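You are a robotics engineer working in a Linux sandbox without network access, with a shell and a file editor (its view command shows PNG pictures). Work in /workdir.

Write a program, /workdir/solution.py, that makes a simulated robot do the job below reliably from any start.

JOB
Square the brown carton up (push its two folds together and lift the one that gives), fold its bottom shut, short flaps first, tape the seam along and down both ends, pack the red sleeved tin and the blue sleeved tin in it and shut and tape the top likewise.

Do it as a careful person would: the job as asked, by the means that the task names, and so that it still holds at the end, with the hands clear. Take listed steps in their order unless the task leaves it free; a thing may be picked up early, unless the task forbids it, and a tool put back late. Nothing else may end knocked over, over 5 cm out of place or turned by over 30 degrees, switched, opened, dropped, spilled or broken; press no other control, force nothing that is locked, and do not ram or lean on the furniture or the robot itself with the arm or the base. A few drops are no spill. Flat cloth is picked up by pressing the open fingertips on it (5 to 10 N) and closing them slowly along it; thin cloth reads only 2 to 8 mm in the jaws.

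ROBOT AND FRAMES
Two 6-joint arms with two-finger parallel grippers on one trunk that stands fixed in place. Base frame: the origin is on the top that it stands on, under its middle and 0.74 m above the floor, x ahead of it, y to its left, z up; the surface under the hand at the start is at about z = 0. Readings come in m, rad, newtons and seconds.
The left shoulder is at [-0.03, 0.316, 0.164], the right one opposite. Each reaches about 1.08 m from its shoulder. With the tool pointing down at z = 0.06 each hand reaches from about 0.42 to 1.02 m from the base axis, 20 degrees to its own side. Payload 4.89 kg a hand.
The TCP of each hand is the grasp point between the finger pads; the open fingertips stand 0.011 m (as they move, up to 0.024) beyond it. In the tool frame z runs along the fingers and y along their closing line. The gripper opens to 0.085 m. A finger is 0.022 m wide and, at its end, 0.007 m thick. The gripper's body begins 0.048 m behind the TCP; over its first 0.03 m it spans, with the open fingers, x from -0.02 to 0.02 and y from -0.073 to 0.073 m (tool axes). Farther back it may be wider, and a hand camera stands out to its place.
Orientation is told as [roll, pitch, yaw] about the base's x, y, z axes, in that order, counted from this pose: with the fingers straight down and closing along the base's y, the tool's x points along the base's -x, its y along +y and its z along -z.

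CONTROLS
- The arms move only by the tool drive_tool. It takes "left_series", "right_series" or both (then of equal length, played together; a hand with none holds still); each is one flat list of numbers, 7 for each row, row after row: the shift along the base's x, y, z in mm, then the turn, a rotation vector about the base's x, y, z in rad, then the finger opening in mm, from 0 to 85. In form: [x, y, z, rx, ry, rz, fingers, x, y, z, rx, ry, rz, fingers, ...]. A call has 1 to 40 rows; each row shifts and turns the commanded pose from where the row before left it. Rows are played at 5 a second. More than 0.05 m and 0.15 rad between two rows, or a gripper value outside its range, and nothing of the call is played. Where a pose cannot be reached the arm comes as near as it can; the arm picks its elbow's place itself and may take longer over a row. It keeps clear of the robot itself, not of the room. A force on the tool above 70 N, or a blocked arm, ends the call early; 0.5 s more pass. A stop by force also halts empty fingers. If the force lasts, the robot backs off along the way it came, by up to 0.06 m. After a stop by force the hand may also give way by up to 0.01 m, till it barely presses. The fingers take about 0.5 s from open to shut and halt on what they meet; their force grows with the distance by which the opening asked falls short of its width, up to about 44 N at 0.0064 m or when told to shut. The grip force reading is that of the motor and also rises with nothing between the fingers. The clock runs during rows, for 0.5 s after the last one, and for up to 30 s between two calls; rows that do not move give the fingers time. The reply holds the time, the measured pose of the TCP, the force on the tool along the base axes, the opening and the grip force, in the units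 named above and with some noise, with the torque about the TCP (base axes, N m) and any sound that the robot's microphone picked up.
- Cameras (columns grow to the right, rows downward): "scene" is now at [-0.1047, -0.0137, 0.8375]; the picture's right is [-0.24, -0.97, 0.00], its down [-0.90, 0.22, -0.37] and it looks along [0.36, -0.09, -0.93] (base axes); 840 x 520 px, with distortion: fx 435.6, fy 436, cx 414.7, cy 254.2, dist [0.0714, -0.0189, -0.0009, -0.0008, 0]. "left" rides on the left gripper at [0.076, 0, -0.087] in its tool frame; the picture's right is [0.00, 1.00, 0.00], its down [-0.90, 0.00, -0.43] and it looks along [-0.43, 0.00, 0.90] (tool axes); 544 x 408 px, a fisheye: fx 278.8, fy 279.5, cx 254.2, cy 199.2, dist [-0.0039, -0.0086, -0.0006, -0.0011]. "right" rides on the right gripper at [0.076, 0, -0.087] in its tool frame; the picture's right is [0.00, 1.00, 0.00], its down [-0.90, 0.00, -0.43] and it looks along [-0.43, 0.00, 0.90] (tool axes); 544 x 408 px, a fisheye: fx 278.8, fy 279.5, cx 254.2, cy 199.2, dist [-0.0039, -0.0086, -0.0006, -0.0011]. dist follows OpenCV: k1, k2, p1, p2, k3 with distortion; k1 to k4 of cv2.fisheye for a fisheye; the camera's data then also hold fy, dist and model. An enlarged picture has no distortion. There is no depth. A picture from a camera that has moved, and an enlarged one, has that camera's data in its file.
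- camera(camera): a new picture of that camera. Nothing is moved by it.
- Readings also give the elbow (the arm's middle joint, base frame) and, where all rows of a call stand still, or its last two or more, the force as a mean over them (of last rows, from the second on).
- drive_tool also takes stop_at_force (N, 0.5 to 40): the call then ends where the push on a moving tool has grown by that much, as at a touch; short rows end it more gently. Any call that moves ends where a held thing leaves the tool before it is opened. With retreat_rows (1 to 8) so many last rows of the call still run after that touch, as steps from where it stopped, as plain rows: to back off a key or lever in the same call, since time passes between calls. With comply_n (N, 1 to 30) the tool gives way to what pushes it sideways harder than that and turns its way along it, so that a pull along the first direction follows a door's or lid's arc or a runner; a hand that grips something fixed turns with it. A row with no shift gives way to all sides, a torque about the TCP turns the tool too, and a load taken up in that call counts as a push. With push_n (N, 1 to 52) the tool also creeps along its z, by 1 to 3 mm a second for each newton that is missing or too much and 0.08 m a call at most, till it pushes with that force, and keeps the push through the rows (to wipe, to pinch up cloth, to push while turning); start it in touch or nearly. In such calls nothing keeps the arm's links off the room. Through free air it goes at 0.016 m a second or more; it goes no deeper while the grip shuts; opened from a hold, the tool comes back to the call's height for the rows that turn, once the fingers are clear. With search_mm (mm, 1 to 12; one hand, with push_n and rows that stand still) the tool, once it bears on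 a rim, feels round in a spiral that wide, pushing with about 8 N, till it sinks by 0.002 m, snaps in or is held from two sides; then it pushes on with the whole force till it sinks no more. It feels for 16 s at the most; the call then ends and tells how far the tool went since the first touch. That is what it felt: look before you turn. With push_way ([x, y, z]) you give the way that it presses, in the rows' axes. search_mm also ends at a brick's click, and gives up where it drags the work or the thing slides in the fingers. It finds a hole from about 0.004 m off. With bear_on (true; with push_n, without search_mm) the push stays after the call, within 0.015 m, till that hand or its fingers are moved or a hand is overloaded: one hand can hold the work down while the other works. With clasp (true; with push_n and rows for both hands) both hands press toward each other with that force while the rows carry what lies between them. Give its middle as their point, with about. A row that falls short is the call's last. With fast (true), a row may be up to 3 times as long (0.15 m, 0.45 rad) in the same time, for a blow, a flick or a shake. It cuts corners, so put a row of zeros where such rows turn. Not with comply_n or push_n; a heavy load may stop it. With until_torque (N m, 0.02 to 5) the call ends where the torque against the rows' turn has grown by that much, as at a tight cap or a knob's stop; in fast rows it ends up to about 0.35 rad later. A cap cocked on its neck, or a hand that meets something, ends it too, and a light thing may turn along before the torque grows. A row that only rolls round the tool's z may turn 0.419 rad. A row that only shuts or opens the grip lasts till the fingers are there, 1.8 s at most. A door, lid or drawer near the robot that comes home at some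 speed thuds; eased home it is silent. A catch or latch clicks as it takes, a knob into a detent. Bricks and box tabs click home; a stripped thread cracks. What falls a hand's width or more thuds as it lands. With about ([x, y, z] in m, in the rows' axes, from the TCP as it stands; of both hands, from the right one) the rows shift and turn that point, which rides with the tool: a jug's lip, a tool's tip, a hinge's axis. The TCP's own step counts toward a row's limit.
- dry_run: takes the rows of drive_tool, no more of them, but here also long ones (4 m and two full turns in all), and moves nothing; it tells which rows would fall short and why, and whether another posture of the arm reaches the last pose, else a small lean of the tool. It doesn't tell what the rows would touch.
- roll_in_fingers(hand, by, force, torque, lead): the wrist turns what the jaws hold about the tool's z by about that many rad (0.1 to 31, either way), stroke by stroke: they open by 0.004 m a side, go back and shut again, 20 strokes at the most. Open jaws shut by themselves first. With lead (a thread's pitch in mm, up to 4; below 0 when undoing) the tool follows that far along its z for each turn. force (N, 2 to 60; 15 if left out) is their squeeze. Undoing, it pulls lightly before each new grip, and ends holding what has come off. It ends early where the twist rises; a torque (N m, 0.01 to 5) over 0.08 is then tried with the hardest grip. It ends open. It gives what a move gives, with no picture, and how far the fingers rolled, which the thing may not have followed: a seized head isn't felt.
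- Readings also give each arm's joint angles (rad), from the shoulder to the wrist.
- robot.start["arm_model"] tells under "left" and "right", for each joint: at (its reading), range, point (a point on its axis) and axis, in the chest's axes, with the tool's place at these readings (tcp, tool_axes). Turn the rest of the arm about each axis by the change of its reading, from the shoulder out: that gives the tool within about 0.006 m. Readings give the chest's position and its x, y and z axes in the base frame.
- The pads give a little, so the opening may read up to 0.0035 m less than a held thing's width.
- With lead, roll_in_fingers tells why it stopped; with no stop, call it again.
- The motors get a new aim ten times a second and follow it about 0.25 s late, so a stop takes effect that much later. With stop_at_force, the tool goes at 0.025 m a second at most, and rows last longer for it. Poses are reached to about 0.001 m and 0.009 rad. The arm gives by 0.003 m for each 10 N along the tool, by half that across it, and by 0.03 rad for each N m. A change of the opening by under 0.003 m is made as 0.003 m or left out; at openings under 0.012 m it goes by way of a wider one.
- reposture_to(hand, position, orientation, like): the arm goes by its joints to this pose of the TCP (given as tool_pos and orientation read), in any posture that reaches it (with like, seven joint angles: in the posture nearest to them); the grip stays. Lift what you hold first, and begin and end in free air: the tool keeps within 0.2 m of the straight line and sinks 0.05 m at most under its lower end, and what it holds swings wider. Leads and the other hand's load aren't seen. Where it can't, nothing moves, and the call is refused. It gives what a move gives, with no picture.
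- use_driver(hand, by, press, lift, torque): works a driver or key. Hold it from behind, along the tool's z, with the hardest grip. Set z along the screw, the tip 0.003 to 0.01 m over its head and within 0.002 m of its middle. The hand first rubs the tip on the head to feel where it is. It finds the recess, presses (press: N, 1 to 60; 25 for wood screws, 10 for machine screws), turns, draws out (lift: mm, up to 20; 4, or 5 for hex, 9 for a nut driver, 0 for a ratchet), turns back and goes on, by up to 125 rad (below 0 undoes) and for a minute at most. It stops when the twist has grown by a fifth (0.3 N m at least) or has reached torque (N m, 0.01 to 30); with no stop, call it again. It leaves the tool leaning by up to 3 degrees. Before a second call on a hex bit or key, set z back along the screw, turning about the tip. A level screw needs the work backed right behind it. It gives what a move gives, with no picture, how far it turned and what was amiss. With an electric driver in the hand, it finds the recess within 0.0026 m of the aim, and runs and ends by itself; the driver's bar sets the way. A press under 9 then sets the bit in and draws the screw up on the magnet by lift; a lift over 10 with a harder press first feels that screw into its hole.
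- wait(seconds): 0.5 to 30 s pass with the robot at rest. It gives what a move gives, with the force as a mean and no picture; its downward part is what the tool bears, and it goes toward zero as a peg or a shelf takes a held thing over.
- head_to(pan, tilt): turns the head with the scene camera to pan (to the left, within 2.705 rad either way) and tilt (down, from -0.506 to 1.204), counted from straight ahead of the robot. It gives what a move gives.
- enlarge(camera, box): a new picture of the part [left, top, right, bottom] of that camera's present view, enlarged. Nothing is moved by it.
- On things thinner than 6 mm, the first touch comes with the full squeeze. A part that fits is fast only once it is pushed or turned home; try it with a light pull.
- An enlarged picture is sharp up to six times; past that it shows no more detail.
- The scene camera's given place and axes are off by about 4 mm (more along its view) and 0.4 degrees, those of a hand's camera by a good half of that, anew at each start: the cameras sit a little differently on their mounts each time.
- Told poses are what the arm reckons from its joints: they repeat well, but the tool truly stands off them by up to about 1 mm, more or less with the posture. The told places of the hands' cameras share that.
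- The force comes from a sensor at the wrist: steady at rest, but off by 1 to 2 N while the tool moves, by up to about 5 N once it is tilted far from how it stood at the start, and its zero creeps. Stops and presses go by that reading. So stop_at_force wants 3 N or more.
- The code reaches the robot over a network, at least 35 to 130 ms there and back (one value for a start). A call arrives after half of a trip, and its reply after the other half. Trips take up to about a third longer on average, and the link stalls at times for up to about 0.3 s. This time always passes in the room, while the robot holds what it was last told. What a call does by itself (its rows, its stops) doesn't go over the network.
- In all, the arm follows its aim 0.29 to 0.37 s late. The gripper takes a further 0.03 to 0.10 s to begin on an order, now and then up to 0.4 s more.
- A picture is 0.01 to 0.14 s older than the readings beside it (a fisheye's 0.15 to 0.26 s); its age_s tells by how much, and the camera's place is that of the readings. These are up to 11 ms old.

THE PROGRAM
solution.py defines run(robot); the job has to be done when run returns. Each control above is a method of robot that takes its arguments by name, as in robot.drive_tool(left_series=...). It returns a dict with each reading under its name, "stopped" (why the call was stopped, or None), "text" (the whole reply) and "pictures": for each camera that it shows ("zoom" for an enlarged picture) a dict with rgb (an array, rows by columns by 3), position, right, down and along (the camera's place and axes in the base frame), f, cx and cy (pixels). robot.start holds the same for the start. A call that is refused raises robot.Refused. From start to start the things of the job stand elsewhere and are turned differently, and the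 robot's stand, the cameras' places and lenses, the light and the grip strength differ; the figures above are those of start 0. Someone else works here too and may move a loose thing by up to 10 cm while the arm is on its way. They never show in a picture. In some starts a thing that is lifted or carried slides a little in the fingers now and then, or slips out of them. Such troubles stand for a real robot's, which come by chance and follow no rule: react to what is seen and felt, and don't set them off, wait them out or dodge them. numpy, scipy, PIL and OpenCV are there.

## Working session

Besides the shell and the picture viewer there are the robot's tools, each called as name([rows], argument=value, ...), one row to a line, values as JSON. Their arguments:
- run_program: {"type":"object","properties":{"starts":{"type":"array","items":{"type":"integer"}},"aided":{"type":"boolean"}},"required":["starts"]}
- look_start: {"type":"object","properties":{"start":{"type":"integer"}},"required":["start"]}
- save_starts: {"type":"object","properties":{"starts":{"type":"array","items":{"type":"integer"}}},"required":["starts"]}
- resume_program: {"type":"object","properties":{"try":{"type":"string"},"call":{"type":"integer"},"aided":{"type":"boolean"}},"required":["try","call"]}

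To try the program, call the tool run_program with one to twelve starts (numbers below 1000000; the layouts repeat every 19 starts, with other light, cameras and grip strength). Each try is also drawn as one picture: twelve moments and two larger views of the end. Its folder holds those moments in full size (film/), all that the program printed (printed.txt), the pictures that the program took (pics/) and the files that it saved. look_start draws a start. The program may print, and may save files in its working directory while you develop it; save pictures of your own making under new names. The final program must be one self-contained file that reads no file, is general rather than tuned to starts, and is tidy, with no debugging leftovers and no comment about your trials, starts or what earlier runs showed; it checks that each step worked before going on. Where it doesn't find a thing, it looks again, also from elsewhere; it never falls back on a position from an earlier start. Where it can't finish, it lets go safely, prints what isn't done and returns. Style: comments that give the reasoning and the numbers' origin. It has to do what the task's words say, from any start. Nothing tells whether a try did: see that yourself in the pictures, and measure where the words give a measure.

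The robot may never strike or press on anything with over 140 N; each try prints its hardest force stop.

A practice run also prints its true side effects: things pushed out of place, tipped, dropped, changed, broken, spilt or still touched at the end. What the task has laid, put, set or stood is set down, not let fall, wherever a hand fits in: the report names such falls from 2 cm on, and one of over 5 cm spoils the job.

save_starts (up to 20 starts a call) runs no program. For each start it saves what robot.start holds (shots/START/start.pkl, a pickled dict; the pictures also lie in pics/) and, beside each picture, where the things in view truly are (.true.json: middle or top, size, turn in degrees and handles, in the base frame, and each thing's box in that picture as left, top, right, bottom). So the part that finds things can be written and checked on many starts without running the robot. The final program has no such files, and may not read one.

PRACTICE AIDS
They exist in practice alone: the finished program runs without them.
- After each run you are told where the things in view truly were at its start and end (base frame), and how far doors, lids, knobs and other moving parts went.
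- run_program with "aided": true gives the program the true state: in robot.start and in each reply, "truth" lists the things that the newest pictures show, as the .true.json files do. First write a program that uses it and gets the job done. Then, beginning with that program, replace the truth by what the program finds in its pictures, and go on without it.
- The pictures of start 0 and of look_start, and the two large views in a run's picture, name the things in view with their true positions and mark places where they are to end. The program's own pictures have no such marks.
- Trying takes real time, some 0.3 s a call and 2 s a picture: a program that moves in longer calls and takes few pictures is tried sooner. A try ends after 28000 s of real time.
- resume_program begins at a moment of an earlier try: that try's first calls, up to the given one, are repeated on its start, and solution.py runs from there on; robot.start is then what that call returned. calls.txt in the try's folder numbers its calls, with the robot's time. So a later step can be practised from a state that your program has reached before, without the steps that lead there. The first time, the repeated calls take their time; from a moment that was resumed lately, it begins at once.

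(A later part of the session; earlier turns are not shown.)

```bash
cd /workdir && for r in 075_start118 075_start138 075_start141 075_start151; do echo == $r; grep -B5 'fell short' runs/$r/log.txt | cut -c1-330 | head -7; done; grep -n -B6 "right arm fell short" runs/075_start138/log.txt | cut -c1-330 | head -16
```

```text
== 075_start118
196 travel:587/fold_back:613 t=564 |r p[290,-385,502] F[-0.1,1.4,-1.1] M[-0.35,-0.07,-0.07] w65.5
197 put:1949/travel:592 t=570 |l p[305,-298,88] F[0.9,0.8,-5.5] M[-0.01,-0.1,0.11] w22.1
198 put:1950/lower:544 t=573 |l p[306,-298,37] F[0.6,1.5,-5.2] M[-0.08,-0.17,0.18] w22.1
199 open:1938/grip:527 t=575 |l p[306,-298,37] F[0.5,1.6,-1.4] M[-0.13,0.15,0.2] w49.6
200 put:1951/leave:1944 t=576 |l p[349,-304,77] F[0.5,1.2,-1.7] M[-0.08,0.18,0.14] w49.6 REACH  as far as the arm can: row 4 (row 4: joint 3 at its end (1 is at the shoulder); short by 0.022 m and 0.0 rad)
  !!TROUBLE ('the left arm fell short',) tape:2304 put:1951 leave:1944 drive:517
== 075_start138
208 travel:587/fold_back:613 t=606 |r p[290,-385,503] F[0.5,0.1,0.3] M[0.04,0.08,-0.03] w64.0
209 put:1949/travel:592 t=613 |l p[222,-238,90] F[1.4,-0.6,-3.2] M[-0.19,-0.2,0.08] w22.0
210 put:1950/lower:544 t=616 |l p[222,-239,40] F[1.0,0.3,-3.3] M[-0.24,-0.22,0.11] w22.0
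211 open:1938/grip:527 t=618 |l p[222,-239,40] F[0.9,0.3,0.9] M[-0.08,0.02,0.11] w49.7
212 put:1951/leave:1944 t=620 |l p[254,-277,92] F[1.0,1.0,0.7] M[-0.12,0.08,0.13] w49.7 REACH  as far as the arm can: row 4 (row 4: joint 3 at its end (1 is at the shoulder); short by 0.009 m and 0.0 rad)
  !!TROUBLE ('the left arm fell short',) tape:2304 put:1951 leave:1944 drive:517
--
== 075_start141
400 travel:587/fold_back:613 t=1116 |r p[290,-385,502] F[0.7,1.4,-0.2] M[-0.13,0.07,-0.15] w64.9
401 put:1949/travel:592 t=1125 |l p[318,-284,84] F[2.1,2.1,-5.0] M[-0.12,0.0,0.33] w22.0
402 put:1950/lower:544 t=1127 |l p[318,-285,34] F[1.6,1.7,-5.0] M[-0.09,-0.07,0.29] w22.0
403 open:1938/grip:527 t=1129 |l p[318,-284,34] F[2.1,1.1,-1.1] M[-0.05,0.33,0.25] w50.8
404 put:1951/leave:1944 t=1130 |l p[362,-293,75] F[1.8,1.8,-1.5] M[-0.11,0.34,0.28] w50.8 REACH  as far as the arm can: row 4 (row 4: joint 3 at its end (1 is at the shoulder); short by 0.018 m and 0.0 rad)
  !!TROUBLE ('the left arm fell short',) tape:2304 put:1951 leave:1944 drive:517
== 075_start151
238 travel:587/fold_back:613 t=701 |r p[290,-385,503] F[0.6,0.0,0.0] M[-0.05,0.14,-0.04] w64.7
239 put:1949/travel:592 t=709 |l p[216,-227,79] F[1.6,-3.3,-5.7] M[0.3,-0.1,-0.05] w22.0
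240 put:1950/lower:544 t=712 |l p[216,-229,33] F[1.0,-0.8,7.6] M[0.39,0.0,-0.03] w22.0
241 open:1938/grip:527 t=715 |l p[216,-229,33] F[1.8,-2.6,-0.5] M[0.3,0.12,0.03] w49.7
242 put:1951/leave:1944 t=716 |l p[249,-268,78] F[1.5,-2.7,-0.6] M[0.33,0.1,-0.02] w49.7 REACH  as far as the arm can: row 4 (row 4: joint 3 at its end (1 is at the shoulder); short by 0.012 m and 0.0 rad)
  !!TROUBLE ('the left arm fell short',) tape:2304 put:1951 leave:1944 drive:517
--
315-233 look:1174/glance:1170 t=682 camera scene
316-  find_box (329 -80 -137.0) up-1 [0, 0, 0, 0] a90 err(-2 -3 -0.0) 0.69
317-234 box:1279/close_up:1197 t=682 enlarge scene
318-  BOX (328 -81 -137.0) up-1 [0, 0, 0, 0] a90 err(-3 -4 -0.0) bb=90 rb=90 rw=89
319-  rooms [2]
320-235 begin:598/travel:592 t=686 |r p[328,-386,337] F[0.7,0.0,0.6] M[0.12,0.11,-0.05] w50.0 REACH ched as far as the arm can: row 5 (row 5: the arm would meet the robot's body; short by 0.024 m and 0.105 rad)
321:  !!TROUBLE ('the right arm fell short',) return_gun:2012 move_gun:1979 pick:1916 _begin:2476 begin:598 travel:592 drive:517
--
328-241 look:1174/glance:1170 t=692 camera scene
329-  find_box (329 -80 -136.9) up-1 [0, 0, 0, 0] a90 err(-2 -3 0.1) 0.70
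330-242 box:1279/close_up:1197 t=692 enlarge scene
331-  BOX (328 -81 -137.0) up-1 [0, 0, 0, 0] a90 err(-3 -4 0.0) bb=90 rb=90 rw=89
332-  rooms [2]
333-243 begin:598/travel:592 t=697 |r p[327,-385,324] F[0.2,0.1,0.7] M[0.13,0.07,-0.02] w50.0 REACH ched as far as the arm can: row 5 (row 5: the arm would meet the robot's body; short by 0.009 m and 0.035 rad)
334:  !!TROUBLE ('the right arm fell short',) return_gun:2012 move_gun:1979 pick:1916 _begin:2476 begin:598 travel:592 drive:517
--
```

```bash
cd /workdir && cat src/a_geo.py | sed -n 150,219p; cat src/c_things.py | sed -n 1,134p | grep -nE 'GUN|ROLLER|HANDLE|def load_of|def blocks_of' ; cat > /tmp/q9.py <<'E'
import sys; sys.path.insert(0,'/workdir/dev')
from see import *
r='/workdir/runs/075_start138'
g=open(r+'/replies.pkl','rb')
a=S.Arm('right')
while True:
    try: k,name,rep=pickle.load(g)
    except EOFError: break
    if k in (235,243,251,259,267,275) :
        if 'right_tool_pos' not in rep: print(k,name); continue
        a.read(rep); 
        tools,A,B=a.shape(a.joints,0.05)
        own=S.segment_distance(A[S.PAIR_A],B[S.PAIR_A],A[S.PAIR_B],B[S.PAIR_B])-S.RADII[S.PAIR_A]-S.RADII[S.PAIR_B]
        o=np.argsort(own-S.PAIR_GAP)[:3]
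        print(k,a.joints,[(NAMES[S.PAIR_A[i]],NAMES[S.PAIR_B[i]],round(own[i]*1000),round(S.PAIR_GAP[i]*1000)) for i in o]); print([l for l in rep['text'].split('\n') if 'reach' in l])
E
OMP_NUM_THREADS=1 python /tmp/q9.py
```

```text
    s = np.clip((uv * t - uw) / uu, 0, 1)
    return norm(w + s[..., None] * u - t[..., None] * v)


def block_distance(points, frame, half):
    """Distance of points from a block given by its middle's pose (or a stack of poses) and half sizes; below 0 inside."""
    x, y, z = (np.abs(points @ axis[..., None] - dot(frame[..., None, None, :3, 3], axis[..., None, None, :]))[..., 0] - size
               for axis, size in zip(np.moveaxis(frame[..., :3, :3], -1, 0), half))
    return np.sqrt(sum(np.maximum(beyond, 0) ** 2 for beyond in (x, y, z))) + np.minimum(np.maximum(np.maximum(x, y), z), 0)


def carried(blocks, steps):
    """Blocks that go along with a move, by a step for each of its poses."""
    return [(np.array(steps) @ frame, half) for frame, half in blocks]


def ball_distance(balls, others, far=0.05):
    """For each set of balls (n x k x 4: centre, radius), its least distance from the other balls, up to `far`."""
    flat, others = balls.reshape(-1, 4), others.reshape(-1, 4)
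    towards = unit((others.mean(0) - flat.mean(0))[:3])   # what lies far apart along this need not be compared
    fronts, backs = flat @ [*towards, 1], others @ [*towards, -1]
    near, others = np.flatnonzero(fronts > backs.min() - far), others[backs < fronts.max() + far]
    gaps = np.full(len(flat), far)
    for part in np.array_split(near, len(near) // 200 + 1):
        gaps[part] = (cdist(flat[part, :3], others[:, :3]) - others[:, 3]).min(1, initial=1) - flat[part, 3]
    return np.minimum(gaps, far).reshape(len(balls), -1).min(1)


def find_path(clearance, start, goal, spread, margin):
    """Corners of a path between two points of a configuration space, by two random trees.

    clearance maps points to the room left there. The path keeps `margin`, except near its ends,
    which may be tighter; `spread` is the scale of each coordinate.
    """
    ends = clearance(np.array([start, goal]))

    def length(step):
        return norm(step / spread)

    def is_free(a, b):
        points = np.linspace(a, b, int(length(b - a) / 0.05) + 2)
        ramp = np.minimum(ends[0] + 0.02 * length(points - start), ends[1] + 0.02 * length(points - goal))
        return (clearance(points) > np.minimum(margin, ramp - 0.002)).all()

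    def nearest(tree, point):
        return tree[length(np.array([branch[-1] for branch in tree]) - point).argmin()]

    if is_free(start, goal):
        return [start, goal]
    chance = np.random.default_rng(0)
    trees = [[start]], [[goal]]
    for count in range(3000):
        grown, other = trees[count % 2], trees[1 - count % 2]
        point = start + (goal - start) * chance.random() + chance.normal(0, spread)
        branch = nearest(grown, point)
        point = branch[-1] + (point - branch[-1]) * min(1, 0.7 / length(point - branch[-1]))
        if not is_free(branch[-1], point):
            continue
        grown.append(branch + [point])
        rest = nearest(other, point)
        if is_free(point, rest[-1]):
            path = (grown[-1] + rest[::-1])[::-1 if count % 2 else 1]
            corners, at = [start], 0
            while at < len(path) - 1:
                at = next(k for k in range(len(path) - 1, at, -1) if k == at + 1 or is_free(path[at], path[k]))
                corners.append(path[at])
            return corners
    raise Trouble("no free way")


19:ROLLER, ROLLER_RADIUS = np.array([0.141, -0.05, 0.029]), 0.0125
20:HANDLE_LINE, HANDLE_WIDTH = -0.018, 0.022
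21:GUN_BALLS = np.array(
25:    + [[x, HANDLE_LINE, 0.029, 0.018] for x in np.arange(-0.14, -0.03, 0.025)])
27:BALLS = {"gun": GUN_BALLS, **{name: TIN_BALLS for name in TINS}}
32:                  ([-0.085, HANDLE_LINE, 0.027], [0.068, 0.012, 0.02])],
37:def blocks_of(name, place):
41:def load_of(name, grip):
235 [ 0.391 -0.602  2.323  1.831  2.574  0.848] [('w3', 'fore', 45, 30), ('links', 'fore', 51, 30), ('camera', 'fore', 71, 30)]
["right hand out of reach, approached as far as the arm can: row 5 (row 5: the arm would meet the robot's body; short by 0.024 m and 0.105 rad)"]
243 [ 0.414 -0.588  2.367  1.866  2.613  0.916] [('w3', 'fore', 43, 30), ('links', 'fore', 47, 30), ('block', 'fore', 70, 30)]
["right hand out of reach, approached as far as the arm can: row 5 (row 5: the arm would meet the robot's body; short by 0.009 m and 0.035 rad)"]
251 [ 0.414 -0.588  2.36   1.857  2.609  0.916] [('w3', 'fore', 43, 30), ('links', 'fore', 47, 30), ('block', 'fore', 70, 30)]
["right hand out of reach, approached as far as the arm can: row 5 (row 5: the arm would meet the robot's body; short by 0.012 m and 0.052 rad)"]
259 [ 0.415 -0.59   2.361  1.861  2.613  0.908] [('w3', 'fore', 43, 30), ('links', 'fore', 47, 30), ('camera', 'fore', 70, 30)]
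["right hand out of reach, approached as far as the arm can: row 5 (row 5: the arm would meet the robot's body; short by 0.012 m and 0.052 rad)"]
267 [ 0.415 -0.59   2.367  1.862  2.613  0.92 ] [('w3', 'fore', 43, 30), ('links', 'fore', 47, 30), ('block', 'fore', 70, 30)]
["right hand out of reach, approached as far as the arm can: row 5 (row 5: the arm would meet the robot's body; short by 0.011 m and 0.035 rad)"]
275 [ 0.108 -0.796  1.899  1.599  2.107  0.01 ] [('w3', 'fore', 71, 30), ('camera', 'fore', 77, 30), ('links', 'fore', 111, 30)]
[]
```

```bash
cd /workdir && for r in 075_start139 075_start147; do echo == $r; grep -E '^(STEP|  )' runs/$r/log.txt | grep -vE 'roller|  find (red|blue|carton)|rooms|find_box' | sed -n '/STEP 6/,$p' | cut -c1-200 | head -24; grep sites runs/$r/log.txt; done; ls runs/075_start147 runs/075_start147/film
```

```text
== 075_start139
STEP 6 tape the bottom real 949
  !!TROUBLE ('no room to fetch the gun',) fetch_gun:2000 fetching:1506 best:1447
  BOX (319 -120 -127.6) up-1 [69, 66, 57, 51] a89 err(-1 -3 0.4) bb=53 bw=92 fb=52 rb=88 rw=88
  find gun (248 -606 24.7) 0.51 true (243 -612 26.0)
  again gun (248 -606 24.7) 0.51 was (245 -612 25.3) true (243 -612 26.0)
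  !!TROUBLE ('no free way',) fetch_gun:2003 move_gun:1980 sliding:1609 floor_way:1600 find_path:217
  BOX (319 -120 -127.8) up-1 [69, 66, 57, 51] a89 err(-1 -3 0.2) bb=53 bw=92 fb=52 rb=88 rw=88
  !!TROUBLE ('no room to fetch the gun',) fetch_gun:2000 fetching:1506 best:1447
  BOX (319 -120 -127.7) up-1 [69, 66, 57, 51] a89 err(-1 -3 0.3) bb=53 bw=92 fb=52 rb=88 rw=88
  BOX (319 -120 -127.8) up-1 [69, 66, 57, 51] a89 err(-1 -3 0.2) bb=53 bw=92 fb=52 rb=88 rw=88
  !!TROUBLE ('no room to fetch the gun',) fetch_gun:2000 fetching:1506 best:1447
  BOX (319 -120 -127.8) up-1 [69, 66, 57, 51] a89 err(-1 -3 0.2) bb=53 bw=92 fb=52 rb=88 rw=88
  !!TROUBLE ('no room to fetch the gun',) fetch_gun:2000 fetching:1506 best:1447
  BOX (319 -120 -127.8) up-1 [69, 66, 57, 51] a89 err(-1 -3 0.2) bb=53 bw=92 fb=52 rb=88 rw=88
  !!TROUBLE ('the left arm has no room to work on the gun',) tape:2239 pick:1915 choose:464
  BOX (319 -120 -127.8) up-1 [69, 66, 57, 51] a89 err(-1 -3 0.2) bb=53 bw=92 fb=52 rb=88 rw=88
  !!TROUBLE ('the left arm has no room to work on the gun',) tape:2239 pick:1915 choose:464
  BOX (319 -120 -127.7) up-1 [69, 66, 57, 51] a89 err(-1 -3 0.3) bb=53 bw=92 fb=52 rb=88 rw=88
  !!TROUBLE ('the left arm has no room to work on the gun',) tape:2239 pick:1915 choose:464
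  BOX (319 -120 -127.8) up-1 [69, 66, 57, 51] a89 err(-1 -3 0.2) bb=53 bw=92 fb=52 rb=88 rw=88
  !!TROUBLE ('the left arm has no room to work on the gun',) tape:2239 pick:1915 choose:464
  BOX (320 -120 -127.8) up-1 [69, 66, 57, 51] a89 err(-1 -3 0.2) bb=53 bw=92 fb=52 rb=88 rw=88
  !!TROUBLE ('the left arm has no room to work on the gun',) tape:2239 pick:1915 choose:464
  BOX (319 -120 -127.8) up-1 [69, 66, 57, 51] a89 err(-1 -3 0.2) bb=53 bw=92 fb=52 rb=88 rw=88
  sites W (320 -116 55.0) T (330 -120 25.0) 1 S (297 -120 -86.0) (297 -120 -86.0)
== 075_start147
STEP 6 tape the bottom real 721
  !!TROUBLE ('no free way',) fetch_gun:2003 move_gun:1980 sliding:1609 floor_way:1600 find_path:217
  again red tin (480 136 90.4) 0.47 was (481 136 90.6) true (478 134 -90.0)
  BOX (302 -25 -137.3) up-1 [69, 66, 51, 51] a89 err(-0 -1 0.7) bb=53
  !!TROUBLE ('a move was stopped (stopped in row 12 (left hand): the held thing left the tool; the commanded pose is now the measured one)',) tape:2266 _begin:2476 begin:598 travel:587 fold_back:613 d
  again red tin (480 136 90.7) 0.48 was (480 136 90.4) true (478 134 -90.0)
  BOX (302 -24 -137.2) up-1 [69, 66, 51, 51] a89 err(-0 -1 0.8) bb=53
  find gun (532 -365 143.1) 0.38 true -
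  find gun (525 -370 154.8) 0.39 true -
  find gun (533 -368 142.0) 0.37 true -
  find gun (508 -524 36.6) 0.39 true -
  find gun (502 -293 -178.2) 0.36 true (417 -318 163.0)
  find gun (409 -308 -147.0) 0.43 true -
  find gun (664 -522 133.7) 0.38 true -
  find gun (499 153 -158.3) 0.35 true -
  !!TROUBLE ('no room to fetch the gun',) fetch_gun:2000 fetching:1506 best:1447
  !!TROUBLE ('no room to get at the gun',) fetch_gun:2002 freeing:1641 best:1447
  find gun (526 -377 154.6) 0.40 true -
  again gun (419 -303 -148.7) 0.16 was (409 -308 -147.0) true -
  again red tin (481 136 90.4) 0.47 was (480 136 90.7) true (478 134 -90.0)
  BOX (302 -25 -137.3) up-1 [69, 66, 51, 51] a89 err(-1 -3 0.7) bb=53
  !!TROUBLE ('no room to fetch the gun',) fetch_gun:2000 fetching:1506 best:1447
  !!TROUBLE ('no room to get at the gun',) fetch_gun:2002 freeing:1641 best:1447
  find gun (526 -376 154.6) 0.39 true -
  sites W (305 -18 45.0) T (234 -80 25.0) 1 S (262 -20 -83.0) (267 -60 -83.0)
runs/075_start147:
calls.txt
film
film.png
log.txt
pics
printed.txt
replies.pkl
solution.py
state00.pkl
state01.pkl
state02.pkl
state03.pkl
state04.pkl
state05.pkl
state06.pkl
truth.jsonl

runs/075_start147/film:
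00_0s.png
01_81s.png
02_137s.png
03_226s.png
04_355s.png
05_486s.png
06_541s.png
07_582s.png
08_611s.png
09_621s.png
10_638s.png
11_645s.png
```

```bash
cd /workdir && grep -n -B12 -A14 'held thing left' runs/075_start147/log.txt | cut -c1-200 | head -50; python dev/pics.py 075_start147 2 840 f06 f07 f08 f11
```

```text
44-  again carton (163 -210 -84.7) 0.49 was (163 -210 -84.7) true (166 -210 -86.0)
45-31 flat_carton:1272/close_up:1197 t=81 enlarge scene
46-  carton (162 -210 -84.7) true (166 -210 -86.0)
47-  again red tin (482 134 85.4) 0.53 was (478 135 90.0) true (478 134 -90.0)
48-  rooms [44]
49-32 begin:598/travel:592 t=87 |r p[167,-254,86] F[1.4,-0.2,0.0] M[0.01,0.15,-0.11] w85.2
50-33 notice_move:1879/glance:1170 t=87 camera scene
51-  find carton (168 -209 -85.4) 0.44 true (166 -210 -86.0)
52-  again carton (162 -207 -84.1) 0.44 was (162 -210 -84.7) true (166 -210 -86.0)
53-34 drag:2055/lower:544 t=91 |r p[166,-254,27] F[1.0,-0.2,0.3] M[0.02,0.1,-0.06] w85.2
54-35 drag:2056/press:538 t=93 |r p[167,-254,26] F[-1.5,-4.3,18.1] M[0.0,0.22,-0.08] w85.6
55-36 drag_carton:2047/drag:2059 t=99 |r p[266,-65,26] F[-0.1,-5.9,14.3] M[-0.01,0.43,-0.04] w86.0
56:37 drag_carton:2047/drag:2060 t=100 |r p[266,-64,66] F[1.0,0.4,-0.5] M[-0.1,0.12,-0.11] w85.2 STOP stopped in row 3 (right hand): the held thing left the tool; the commanded pose is now the
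57-38 drag_carton:2047/drag:2060 t=101 |r p[267,-64,86] F[1.9,0.1,0.1] M[-0.01,0.21,-0.16] w85.2
58-39 clear_view:1160/fold_back:613 t=105 |r p[291,-385,502] F[2.1,-1.0,-0.4] M[0.12,0.24,-0.12] w85.2
59-40 look:1174/glance:1170 t=105 camera scene
60-  again carton (268 -22 -87.5) 0.56 was (262 -20 -83.0) true (267 -23 -87.0)
61-41 flat_carton:1272/close_up:1197 t=105 enlarge scene
62-  carton (267 -22 -87.2) true (267 -23 -87.0)
63-  again red tin (480 134 90.4) 0.53 was (482 134 85.4) true (478 134 -90.0)
64-  rooms [44]
65-42 begin:598/travel:592 t=110 |l p[269,-62,82] F[-0.1,0.0,-0.2] M[0.01,-0.01,0.01] w85.2
66-43 notice_move:1879/glance:1170 t=110 camera scene
67-  find carton (268 -23 -88.1) 0.49 true (267 -23 -87.0)
68-  again carton (268 -23 -88.1) 0.49 was (267 -22 -87.2) true (267 -23 -87.0)
69-44 drag:2055/lower:544 t=115 |l p[269,-62,24] F[-1.4,0.6,0.8] M[-0.02,-0.12,-0.01] w85.2
70-45 drag:2056/press:538 t=116 |l p[269,-62,23] F[-3.3,3.6,12.4] M[-0.1,-0.07,-0.01] w85.6
71-46 drag:2056/press:538 t=118 |l p[269,-62,23] F[-1.7,4.9,17.6] M[-0.13,-0.02,-0.02] w85.6
72-47 drag_carton:2047/drag:2059 t=121 |l p[269,-62,22] F[2.3,-3.9,11.7] M[-0.15,-0.35,-0.03] w86.4
73:48 drag_carton:2047/drag:2060 t=122 |l p[266,-59,61] F[0.1,0.1,0.0] M[0.0,0.02,-0.02] w85.2 STOP stopped in row 3 (left hand): the held thing left the tool; the commanded pose is now the 
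74-49 drag_carton:2047/drag:2060 t=124 |l p[266,-60,82] F[-0.4,0.6,-0.1] M[-0.09,-0.05,-0.02] w85.2
75-50 clear_view:1160/fold_back:613 t=128 |l p[290,385,502] F[-0.4,-1.4,1.3] M[0.05,0.02,0.06] w85.2
76-51 look:1174/glance:1170 t=128 camera scene
77-  again carton (268 -22 -84.4) 0.57 was (262 -20 -83.0) true (267 -23 -84.0)
78-52 flat_carton:1272/close_up:1197 t=128 enlarge scene
79-  carton (267 -22 -84.0) true (267 -23 -84.0)
80-  rooms [15, 11]
81-53 begin:598/travel:592 t=133 |l p[254,105,80] F[-0.1,-0.1,0.0] M[0.03,-0.01,0.02] w50.4
82-54 begin:598/travel:592 t=137 |r p[296,-298,77] F[-0.6,-0.9,-0.3] M[0.12,-0.08,-0.02] w50.0
83-55 notice_move:1879/glance:1170 t=137 camera scene
84-56 square:2107 t=140 |l p[254,104,23] F[-1.1,-0.6,0.0] M[0.1,-0.14,0.03] w50.4 |r p[296,-298,27] F[0.5,-0.8,0.0] M[0.08,0.05,0.01] w50.0
85-57 square:2110 t=143 |l p[255,92,23] F[-0.8,7.2,1.1] M[0.07,-0.08,0.1] w50.4 |r p[294,-286,27] F[0.9,-7.8,0.1] M[-0.08,0.01,-0.03] w50.0
86-58 square:2112/press:538 t=145 |r p[295,-284,28] F[0.3,-13.2,-0.3] M[-0.22,-0.15,0.01] w50.0
87-59 square:2112/press:538 t=146 |r p[294,-283,27] F[1.9,-17.0,1.0] M[-0.27,0.04,0.03] w50.0
--
214-  find_box (303 -24 -137.1) up-1 [69, 66, 48, 51] a89 err(0 -0 0.9) 0.65
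215-151 box:1279/close_up:1197 t=460 enlarge scene
216-  BOX (302 -25 -137.3) up-1 [69, 66, 51, 51] a89 err(-0 -1 0.7) bb=53
217-  rooms [15]
218-152 begin:598/travel:592 t=470 |l p[252,-272,89] F[1.1,-0.8,-0.7] M[0.13,0.11,0.04] w50.4
```

View /workdir/v/a.png

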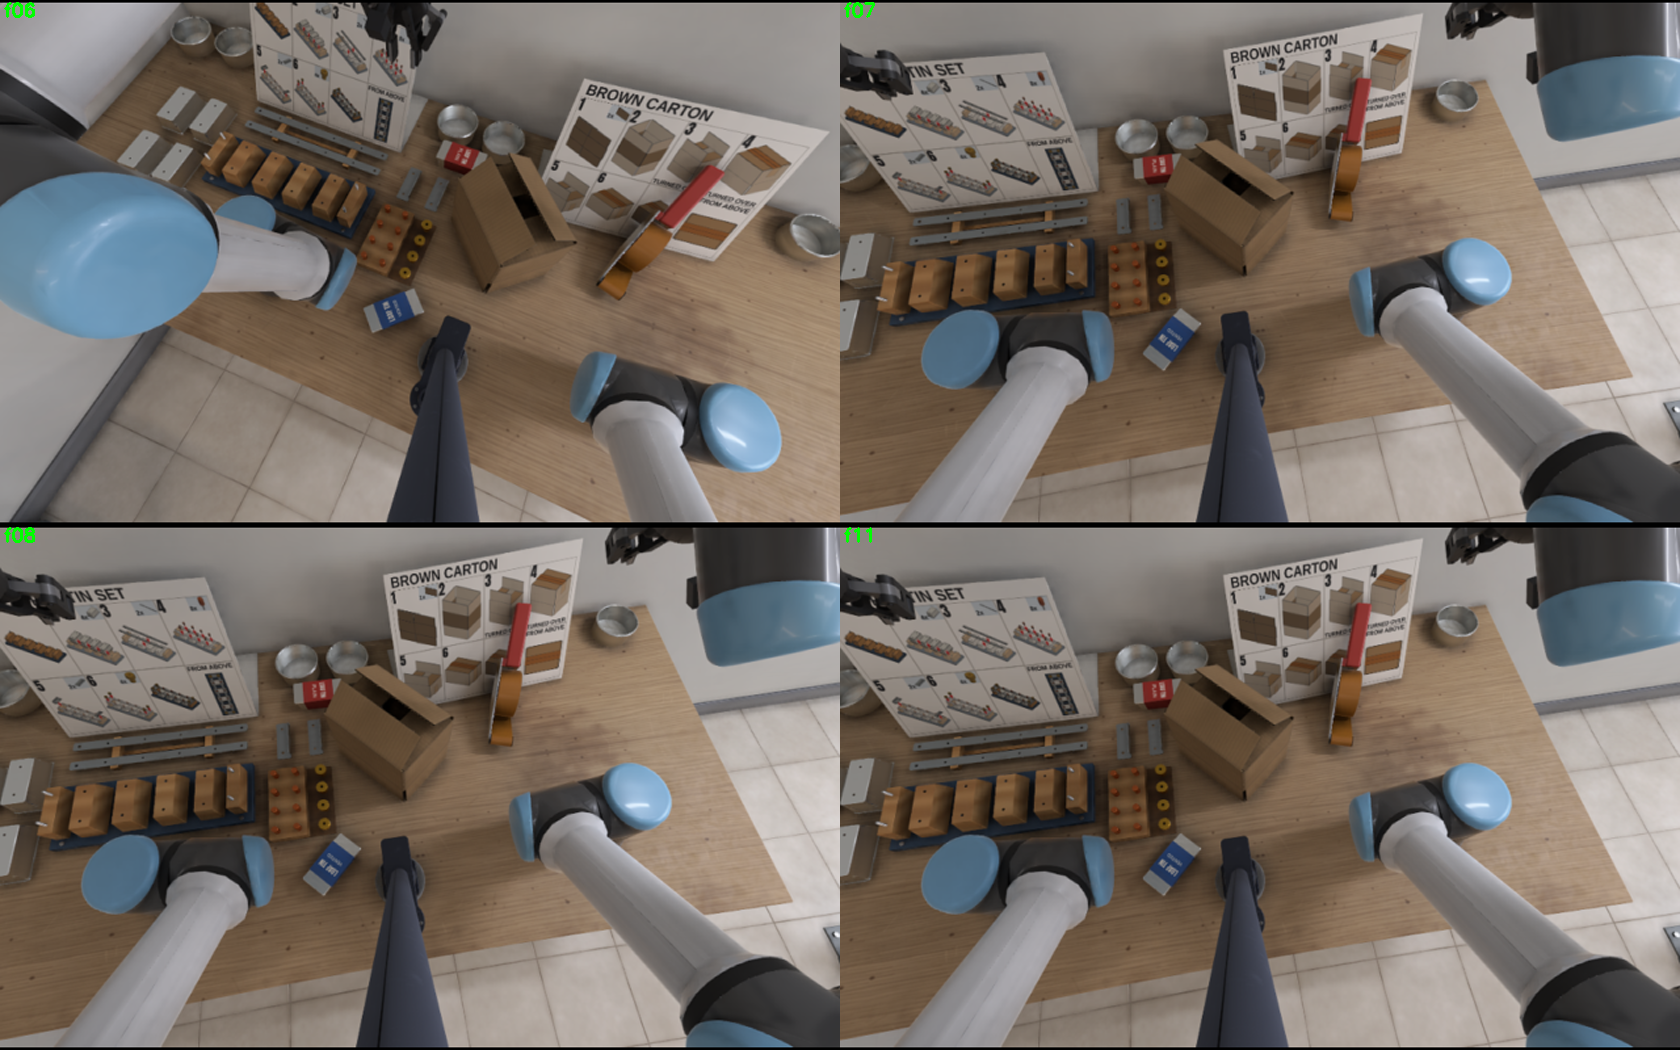

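```bash
cd /workdir && du -sh runs; ls runs | wc -l; cat > /tmp/q10.py <<'E'
import sys; sys.path.insert(0,'/workdir/dev')
from see import *
import os
Q=[];EV=[]
for r in sorted(glob.glob('/workdir/runs/0[5-7]*')):
    if not os.path.exists(r+'/replies.pkl'): continue
    g=open(r+'/replies.pkl','rb')
    while True:
        try: k,name,rep=pickle.load(g)
        except Exception: break
        if 'right_tool_pos' not in rep: continue
        for h in('left','right'):
            q=np.delete(rep[h+'_joint angles'],2); w=rep[h+'_grip_width']
            l=[l for l in rep['text'].split('\n') if h+' hand out of reach' in l]
            if l and 'meet' in l[0]: EV.append((r[-12:],k,h,q,w,l[0][-90:]))
            Q.append([*q,w])
pickle.dump((np.array(Q),EV),open('/tmp/Q.pkl','wb'))
E
OMP_NUM_THREADS=1 python /tmp/q10.py; cat > /tmp/q11.py <<'E'
import sys; sys.path.insert(0,'/workdir/dev')
from see import *
Q,EV=pickle.load(open('/tmp/Q.pkl','rb')); Q=np.unique(np.round(Q,2),axis=0); print(len(Q))
a=S.Arm('right')
def gaps(q,w):
    t,A,B=a.shape(q,w); return S.segment_distance(A[...,S.PAIR_A,:],B[...,S.PAIR_A,:],A[...,S.PAIR_B,:],B[...,S.PAIR_B,:])-S.RADII[S.PAIR_A]-S.RADII[S.PAIR_B]
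G=gaps(Q[:,:6],0.05)
for i in range(G.shape[1]):
    o=np.argsort(G[:,i])[[0,5,20]]
    if G[o[0],i]<0.06: print(NAMES[S.PAIR_A[i]],NAMES[S.PAIR_B[i]],'gap',round(S.PAIR_GAP[i]*1000),'min',np.round(G[o,i]*1000),Q[o[0]])
for r,k,h,q,w,l in EV:
    own=gaps(q,w); o=np.argsort(own-S.PAIR_GAP)[:3]
    print(r,k,h[0],q,[(NAMES[S.PAIR_A[i]],NAMES[S.PAIR_B[i]],round(own[i]*1000)) for i in o],l[-32:])
E
OMP_NUM_THREADS=1 python /tmp/q11.py
```

```text
9.3G	runs
138
15228
w1 base gap 38 min [37. 41. 42.] [-0.8  -0.39  2.78  2.19  0.9   1.25  0.02]
w1 shoulder gap 38 min [50. 54. 54.] [ 1.22  0.31  2.78  3.88  2.15 -0.57  0.06]
w1 upper gap 38 min [49. 53. 53.] [ 1.22  0.31  2.78  3.88  2.15 -0.57  0.06]
w2 shoulder gap 38 min [41. 45. 45.] [ 0.26 -0.29  2.78  2.89  1.24 -1.2   0.06]
w2 upper gap 38 min [39. 42. 44.] [ 0.26 -0.29  2.78  2.89  1.24 -1.2   0.06]
links shoulder gap 32 min [37. 40. 46.] [-0.55 -0.54  2.58  1.64  1.12 -2.34  0.02]
links upper gap 32 min [50. 53. 64.] [-1.14 -0.64  2.61  1.73  1.26  0.92  0.05]
fingers shoulder gap 22 min [55. 65. 76.] [-0.89 -0.75  2.52  1.57  1.4  -2.4   0.  ]
camera shoulder gap 22 min [27. 31. 37.] [ 0.03 -0.71  2.7   1.79  0.7  -0.67  0.06]
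camera upper gap 22 min [40. 45. 50.] [-0.22 -0.31  2.66  1.95  1.57 -0.01  0.05]
block shoulder gap 22 min [34. 36. 61.] [ 0.03 -0.47  2.74  1.91  1.44 -2.82  0.05]
block upper gap 22 min [47. 48. 75.] [ 0.03 -0.47  2.74  1.91  1.44 -2.82  0.02]
w3 fore gap 30 min [43. 43. 53.] [ 0.42 -0.59  2.37  1.86  2.61  0.92  0.05]
links fore gap 30 min [47. 47. 90.] [ 0.42 -0.59  2.37  1.86  2.61  0.92  0.05]
camera fore gap 30 min [35. 35. 38.] [ 1.21  0.19  2.6   3.35  2.3  -0.33  0.06]
fore base gap 30 min [39. 42. 44.] [-0.8  -0.39  2.78  2.19  0.9   1.25  0.02]
fore shoulder gap 30 min [56. 60. 60.] [-0.79 -0.38  2.78  2.19  0.9   1.25  0.05]
/051_start16 333 r [-0.794 -0.384  2.779  2.19   0.899  1.25 ] [('w1', 'base', 37), ('w2', 'upper', 41), ('w2', 'shoulder', 46)] y; short by 0.004 m and 0.0 rad)
/057_start51 263 l [1.206 0.033 1.97  2.63  1.962 0.674] [('w3', 'fore', 77), ('links', 'fore', 117), ('block', 'fore', 122)]  short by 0.032 m and 0.105 rad)
/057_start51 266 r [0.66  0.513 1.278 1.101 1.424 0.175] [('w3', 'fore', 84), ('camera', 'fore', 148), ('block', 'fore', 178)] m; short by 0.006 m and 0.0 rad)
/058_start32 173 r [ 0.618  0.511  1.199  1.033  1.379 -2.899] [('w3', 'fore', 83), ('block', 'fore', 155), ('links', 'fore', 182)] m; short by 0.003 m and 0.0 rad)
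075_start119 238 r [0.506 0.506 1.175 0.993 1.449 0.14 ] [('w3', 'fore', 84), ('camera', 'fore', 143), ('links', 'fore', 176)] m; short by 0.013 m and 0.0 rad)
075_start119 305 r [0.515 0.515 1.164 0.991 1.456 0.136] [('w3', 'fore', 84), ('camera', 'fore', 142), ('links', 'fore', 175)] m; short by 0.013 m and 0.0 rad)
075_start138 235 r [ 0.391 -0.602  2.323  1.831  2.574  0.848] [('w3', 'fore', 45), ('links', 'fore', 51), ('camera', 'fore', 71)]  short by 0.024 m and 0.105 rad)
075_start138 243 r [ 0.414 -0.588  2.367  1.866  2.613  0.916] [('w3', 'fore', 43), ('links', 'fore', 47), ('block', 'fore', 70)]  short by 0.009 m and 0.035 rad)
075_start138 251 r [ 0.414 -0.588  2.36   1.857  2.609  0.916] [('w3', 'fore', 43), ('links', 'fore', 47), ('block', 'fore', 70)]  short by 0.012 m and 0.052 rad)
075_start138 259 r [ 0.415 -0.59   2.361  1.861  2.613  0.908] [('w3', 'fore', 43), ('links', 'fore', 47), ('camera', 'fore', 70)]  short by 0.012 m and 0.052 rad)
075_start138 267 r [ 0.415 -0.59   2.367  1.862  2.613  0.92 ] [('w3', 'fore', 43), ('links', 'fore', 47), ('block', 'fore', 70)]  short by 0.011 m and 0.035 rad)
```

```bash
cd /workdir && cat /tmp/ed1.py; cat dev/kall.sh; wc -l dev/kmock.py; cat dev/kmock.py; cat /tmp/q8.py
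```

```text
import re
def sub(f,a,b,n=1):
    p='/workdir/src/'+f; s=open(p).read()
    assert s.count(a)>=1,(f,a[:70]); assert n==0 or s.count(a)==n,(f,s.count(a),a[:70])
    open(p,'w').write(s.replace(a,b))
def cut(f,a,b,new):
    """replace from the start of a up to (not including) b"""
    p='/workdir/src/'+f; s=open(p).read(); assert s.count(a)==1,(f,s.count(a),a[:60]); i=s.index(a); j=s.index(b,i+1) if b else len(s)
    open(p,'w').write(s[:i]+new+s[j:])
#!/bin/bash
cd /workdir; L=${@:-0 1 3 4 5 6 7 8 9 10 11 12 13 14 15 16 17 18}
echo $L | tr ' ' '\n' | OMP_NUM_THREADS=1 xargs -P2 -n1 python dev/kmock.py 2>&1 | sort -n | sed 's/np.float64//g' | cut -c1-${W:-400}
133 dev/kmock.py
# kinematic mock of the whole job on true layouts: kmock.py K [K..]
import sys,time,pickle,io,contextlib,traceback
sys.path.insert(0,'/workdir/dev')
import lay, xlib
src=''.join(open('/workdir/src/'+f).read() for f in('a_geo.py','b_arm.py','c_things.py','e_job.py'))
S=type(sys)('S'); exec(compile(src,'SRC','exec'),S.__dict__); import numpy as np
open('/tmp/SRC.py','w').write(src)
def true_map(k):
    dy,dx,th,B=lay.layout(k)
    P=np.stack(list(np.meshgrid(*[S.MAP_LOW[i]+S.MAP_STEP*np.arange(S.MAP_SHAPE[i]) for i in(0,1)],indexing='ij'))+[np.zeros(S.MAP_SHAPE)+0.003],-1)
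    d=np.min([xlib.sdf(P,*b) for n,b in B.items()]+[P[...,1]-(dy-0.8),P[...,0]+0.12-dx],0)
    return np.maximum(d,0),{n:[B[n]] for n in('leaf','leaf2','wall')},th
class Rob:
    class Refused(Exception): pass
    def __init__(s,k):
        s.d=pickle.load(open(f'/workdir/shots/{k}/start.pkl','rb')); s.t=0; s.n=0; s.low=[]
        s.q={h:xlib.qof(s.d,h) for h in('left','right')}; s.M={h:xlib.fk(h,s.q[h]) for h in s.q}; s.w={h:0.085 for h in s.q}; s.start=s.reply(); s.held={}
    def reply(s):
        r=dict(s.d,text='',stopped=None,heard='rip snap')
        for h in s.q: r[h+'_tool_pos']=list(s.M[h][:3,3]); r[h+'_orientation']=xlib.rpy(s.M[h]); r[h+'_joint angles']=xlib.q7(s.q[h]); r[h+'_grip_width']=s.w[h]
        return r
    def drive_tool(s,left_series=None,right_series=None,**kw):
        ser={h:np.reshape(v,(-1,7)) for h,v in(('left',left_series),('right',right_series)) if v is not None}; s.n+=1; s.t+=0.6; worst=(9,)
        for i in range(len(list(ser.values())[0])):
            s.t+=max(0.2,max(np.linalg.norm(v[i,:3]) for v in ser.values())/25*('stop_at_force' in kw))
            for h,v in ser.items():
                assert np.linalg.norm(v[i,:3])<=50 and np.linalg.norm(v[i,3:6])<=0.15 and 0<=v[i,6]<=85,v[i]
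                s.M[h]=xlib.T(s.M[h][:3,3]+v[i,:3]/1000,xlib.Rot.from_rotvec(v[i,3:6]).as_matrix()@s.M[h][:3,:3]); s.w[h]=max(v[i,6]/1000,s.held.get(h,0))
                if v[i,6]>0: s.held.pop(h,0)
                q=xlib.ik(h,s.M[h]); c=xlib.clear(h,q,s.q['left' if h=='right' else 'right'],s.w[h])
                if np.abs(q-s.q[h]).max()>0.7: c=(-0.4,'jump%d'%np.abs(q-s.q[h]).argmax())
                s.q[h]=q; worst=min(worst,c+(h,))
        if worst[0]<0: s.low.append((s.step,[f.name for f in traceback.extract_stack() if f.filename=='SRC'][-3:-1],worst))
        return s.reply()
    def wait(s,seconds): s.t+=seconds; return s.reply()
def go(k,seed=None):
    """seed: also move one thing by 10 cm at a random approach"""
    rob=Rob(k); places,bench,clutter=pickle.load(open('/workdir/dev/surv/%d.pkl'%k,'rb')); tall={'bench':bench}
    rng=np.random.default_rng(seed); when=[-1 if seed is None or seed>=1000 else rng.integers(0,24) if seed>=100 else seed]; notes=[]
    def disturb(name):
        when[0]-=1
        if when[0]!=-1: return
        c=job.cell
        for _ in range(500):
            a=rng.random()*6.283; step=np.array([[0.095*np.cos(a),0.095*np.sin(a),rng.uniform(-20,20)]])
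            f0=job.box.frame if name=='box' else job.places[name]; mid=S.pose(S.X*S.FLAT_MIDDLE*(name=='carton')); f=S.shifted(f0@mid,step)[0]@np.linalg.inv(mid)
            pts=job.box.points() if name=='box' else S.CARTON_POINTS if name=='carton' else S.BALLS[name]
            if job.plan.floor_room([f],pts,[name]).min()>0.012:
                notes.append('MOVED %s in "%s" to %s'%(name,rob.step,np.round(f[:2,3],2).tolist()))
                if name=='box': job.set_box(job.box.but(frame=f))
                else: job.set_place(name,f)
                return f
    class Eyes:
        def __init__(s,cell): s.cell=cell
        def survey(s):
            c=s.cell; c.blocks.update(tall); c.clutter=clutter
            c.drive({a:[S.raised(a.aim,0.42-a.aim[2,3])] for a in c.arms}); c.fold_back(*c.arms)
            return places
        def loose_thing(s,name,places,arm):
            job.set_place(name,places[name]); f=disturb(name)
            if f is None: rob.held[arm.side]=0.022 if name=='gun' else 0.057
            return places[name] if f is None else f
        def grip_on_gun(s,a,g): return g
    rooms={}
    if not hasattr(S.Cell,'begin0'): S.Cell.begin0=S.Cell.begin; S.Cell.grip0=S.Cell.grip; S.Cell.drive0=S.Cell.drive
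    def begin(c,*m,**k): rooms[rob.step]=min(rooms.get(rob.step,1),*[x.room for x in m]); S.Cell.begin0(c,*m,**k)
    def grip(c,arm,op):
        fr=traceback.extract_stack()[-2].name
        if op==0 and fr=='pick': rob.held[arm.side]=0.022 if arm.opening<0.06 else 0.057
        if op==0 and fr=='pinch': rob.held[arm.side]=0.0036
        S.Cell.grip0(c,arm,op)
    def drive(c,paths,*a,**k):
        S.Cell.drive0(c,paths,*a,**k); fr=[f for f in traceback.extract_stack() if f.filename=='SRC']
        f=next((f for f in fr if f.name in('clasp','square')),None)
        if f:   # forces as if in touch
            n=drive.count[f.lineno]=drive.count.get(f.lineno,0); line=src.split('\n')[f.lineno-1]
            if 'pair, 2, 3' in line or 'squeeze, -' in line: c.right.force=c.right.force+8*S.unit((c.right.tool-c.left.tool)[:3,3])
    drive.count={}
    S.Cell.begin=begin; S.Cell.grip=grip; S.Cell.drive=drive; S.Eyes=Eyes; S.Cell.press=lambda *a: None
    def check(j):
        if traceback.extract_stack()[-2].name!='let_go' and disturb('box' if j.box else 'carton') is not None: raise S.Trouble('moved')
    def look(j):
        j.packed|=set(j.missing())
        if seed is not None:   # things end a little off
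            if j.box and j.shapes and np.abs(j.box.frame-j.shapes[0].frame).max()>1e-6 or j.box and 'carton' in j.places:
                j.box=j.box.but(frame=S.shifted(j.box.frame,rng.normal(0,[0.004,0.004,1.8])[None])[0])
            elif not j.box and np.abs(j.places['carton']-j.squaring_site).max()<1e-9: j.set_place('carton',S.shifted(j.places['carton'],rng.normal(0,[0.005,0.004,2.5])[None])[0])
        if j.box:
            j.forget('carton'); b=j.box
            if j.shapes and j.shapes[0].folded[2]>max(40,b.folded[2]+5): b=j.shapes[0]
            j.set_box(b)
            if b.folded[2]>80:
                try: j.cell.begin(j.plan.peeking(b))
                except S.Trouble: notes.append('nopeek')
                j.set_box(S.Box(b.frame,b.shut+(b.upper_end,)))
        j.cell.fold_back(*j.cell.arms)
    S.Job.check_in_place=check; S.Job.notice_move=lambda j: None; S.Job.look_around=look
    if not hasattr(S.Planner,'sliding0'): S.Planner.sliding0=S.Planner.sliding
    def sliding(p,*a):
        r=S.Planner.sliding0(p,*a)
        if not r or len(r)>8: notes.append('gunway%d'%len(r or []))
        return r
    S.Planner.sliding=sliding; S.print=lambda m: notes.append(m[30:-1]) if 'moved' not in m and 'not where' not in m else None
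    if not hasattr(S.Job,'lift0'): S.Job.lift0=S.Job.lift
    drops=[seed is not None and seed>=1000 and 1+seed%2]
    def lift(j,arm,name,grip):
        p0=j.places[name]; S.Job.lift0(j,arm,name,grip)
        if traceback.extract_stack()[-2].name!='tape': return
        drops[0]-=1
        if drops[0]: return
        for _ in range(2000):
            f=S.shifted(p0,np.array([[rng.uniform(-0.1,0.28),rng.uniform(-0.15,0.3),rng.uniform(-120,120)]]))[0]
            if j.plan.floor_room([f],S.BALLS['gun']).min()>-0.002: break
        notes.append('DROP %s'%np.round(S.table_place(f),2).tolist()); j.open(arm,0.016); j.set_place('gun',f); raise S.Trouble('moved')
    S.Job.lift=lift
    job=S.Job(rob); job.flaps_clear={1:False,-1:False}; t0=time.time(); out=''; acts=[]; a0=job.attempt
    job.attempt=lambda a: (acts.append(getattr(a,'__name__','pack')),a0(a))
    try:
        for what,step in [('survey',job.survey),('plan',job.choose_sites)]+[(s[0],S.partial(job.accomplish,s[1:])) for s in job.steps()]:
            rob.step=what
            cache='/tmp/plan%d.pkl'%k; keys='taping_site turning_site sense squaring_site rolling_site reserved'.split()
            if what=='plan' and seed is not None: job.__dict__.update(pickle.load(open(cache,'rb'))); job.rolling_site=S.Box(job.rolling_site); continue
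            step()
            if what=='plan':
                pickle.dump({**{x:getattr(job,x) for x in keys},'rolling_site':job.rolling_site.frame},open(cache,'wb')); P=lambda f: np.round(S.table_place(f),2).tolist()
                out+=' W%s S%s T%s%+d %.0fs'%(P(job.taping_site),P(job.squaring_site)+P(job.rolling_site.frame)[1:2],P(job.turning_site),job.sense,time.time()-t0)
        res='OK'
    except Exception as e:
        res='FAIL %s: %r %s'%(what,e,[(f.name,f.lineno) for f in traceback.extract_tb(e.__traceback__) if f.filename=='SRC'][-3:])
    go.job=job
    print(k,'' if seed is None else seed,res,'sim %.0f cpu %.0f'%(rob.t,time.time()-t0),'n%d'%len(acts),{a:acts.count(a) for a in acts if acts.count(a)>2} or '',out.replace(', ',','),list(dict.fromkeys(notes)) or '',{k[-12:]:round(v*1000) for k,v in rooms.items() if v<0.006} or '',rob.low[:1] or '',flush=True)
if __name__=='__main__':
    for k in sys.argv[1:]: go(*map(int,k.split(':')))
import sys; sys.path.insert(0,'/workdir/dev')
from see import *
from itertools import product
j=job_at('074_start120',1); P=j.plan; home=j.places['gun']
for site in (0.32,-0.116,55),(0.305,-0.13,55):
  with P.supposing(without=['carton',*S.TINS],box=S.upside_down(S.on_table(*site)).roofed()):
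    spots=np.array([S.on_table(*s) for s in product(S.sweep(0.02,0.5,0.015),S.sweep(-0.7,0.2,0.015),range(0,360,10))])
    room=P.floor_room(spots,S.GUN_BALLS,['gun']); spots,room=spots[room>0.004],room[room>0.004]; print(len(spots))
    h=np.concatenate([P.handling(j.left,'gun',spots[k:k+1000],S.TAPING_GRIP) for k in range(0,len(spots),1000)]); ok=h>0.002; spots,room,h=spots[ok],room[ok],h[ok]; print(len(spots))
    R=np.array([j.cell.rate(j.right,[S.Move(S.reaching(home,g)+S.reaching(s,g)) for s in spots],0.05,work='gun') for g in S.GUN_GRIPS]); r=R.max(0)
    R1=np.array([j.cell.rate(j.right,[S.Move(S.reaching(s,g)) for s in spots],0.05,work='gun') for g in S.GUN_GRIPS]).max(0)
    print('home',[round(1000*j.cell.rate(j.right,[S.Move(S.reaching(home,g))],0.05,work='gun')[0]) for g in S.GUN_GRIPS])
    m=np.min([room,h,r],0)
    for k in np.argsort(-m)[:6]: print(mm(spots[k]),np.round(np.array([room[k],h[k],r[k]])*1000),R[:,k].argmax())
    m=np.min([room,h,R1],0)
    for k in np.argsort(-m)[:6]: print('  any',mm(spots[k]),np.round(np.array([room[k],h[k],R1[k]])*1000))
```

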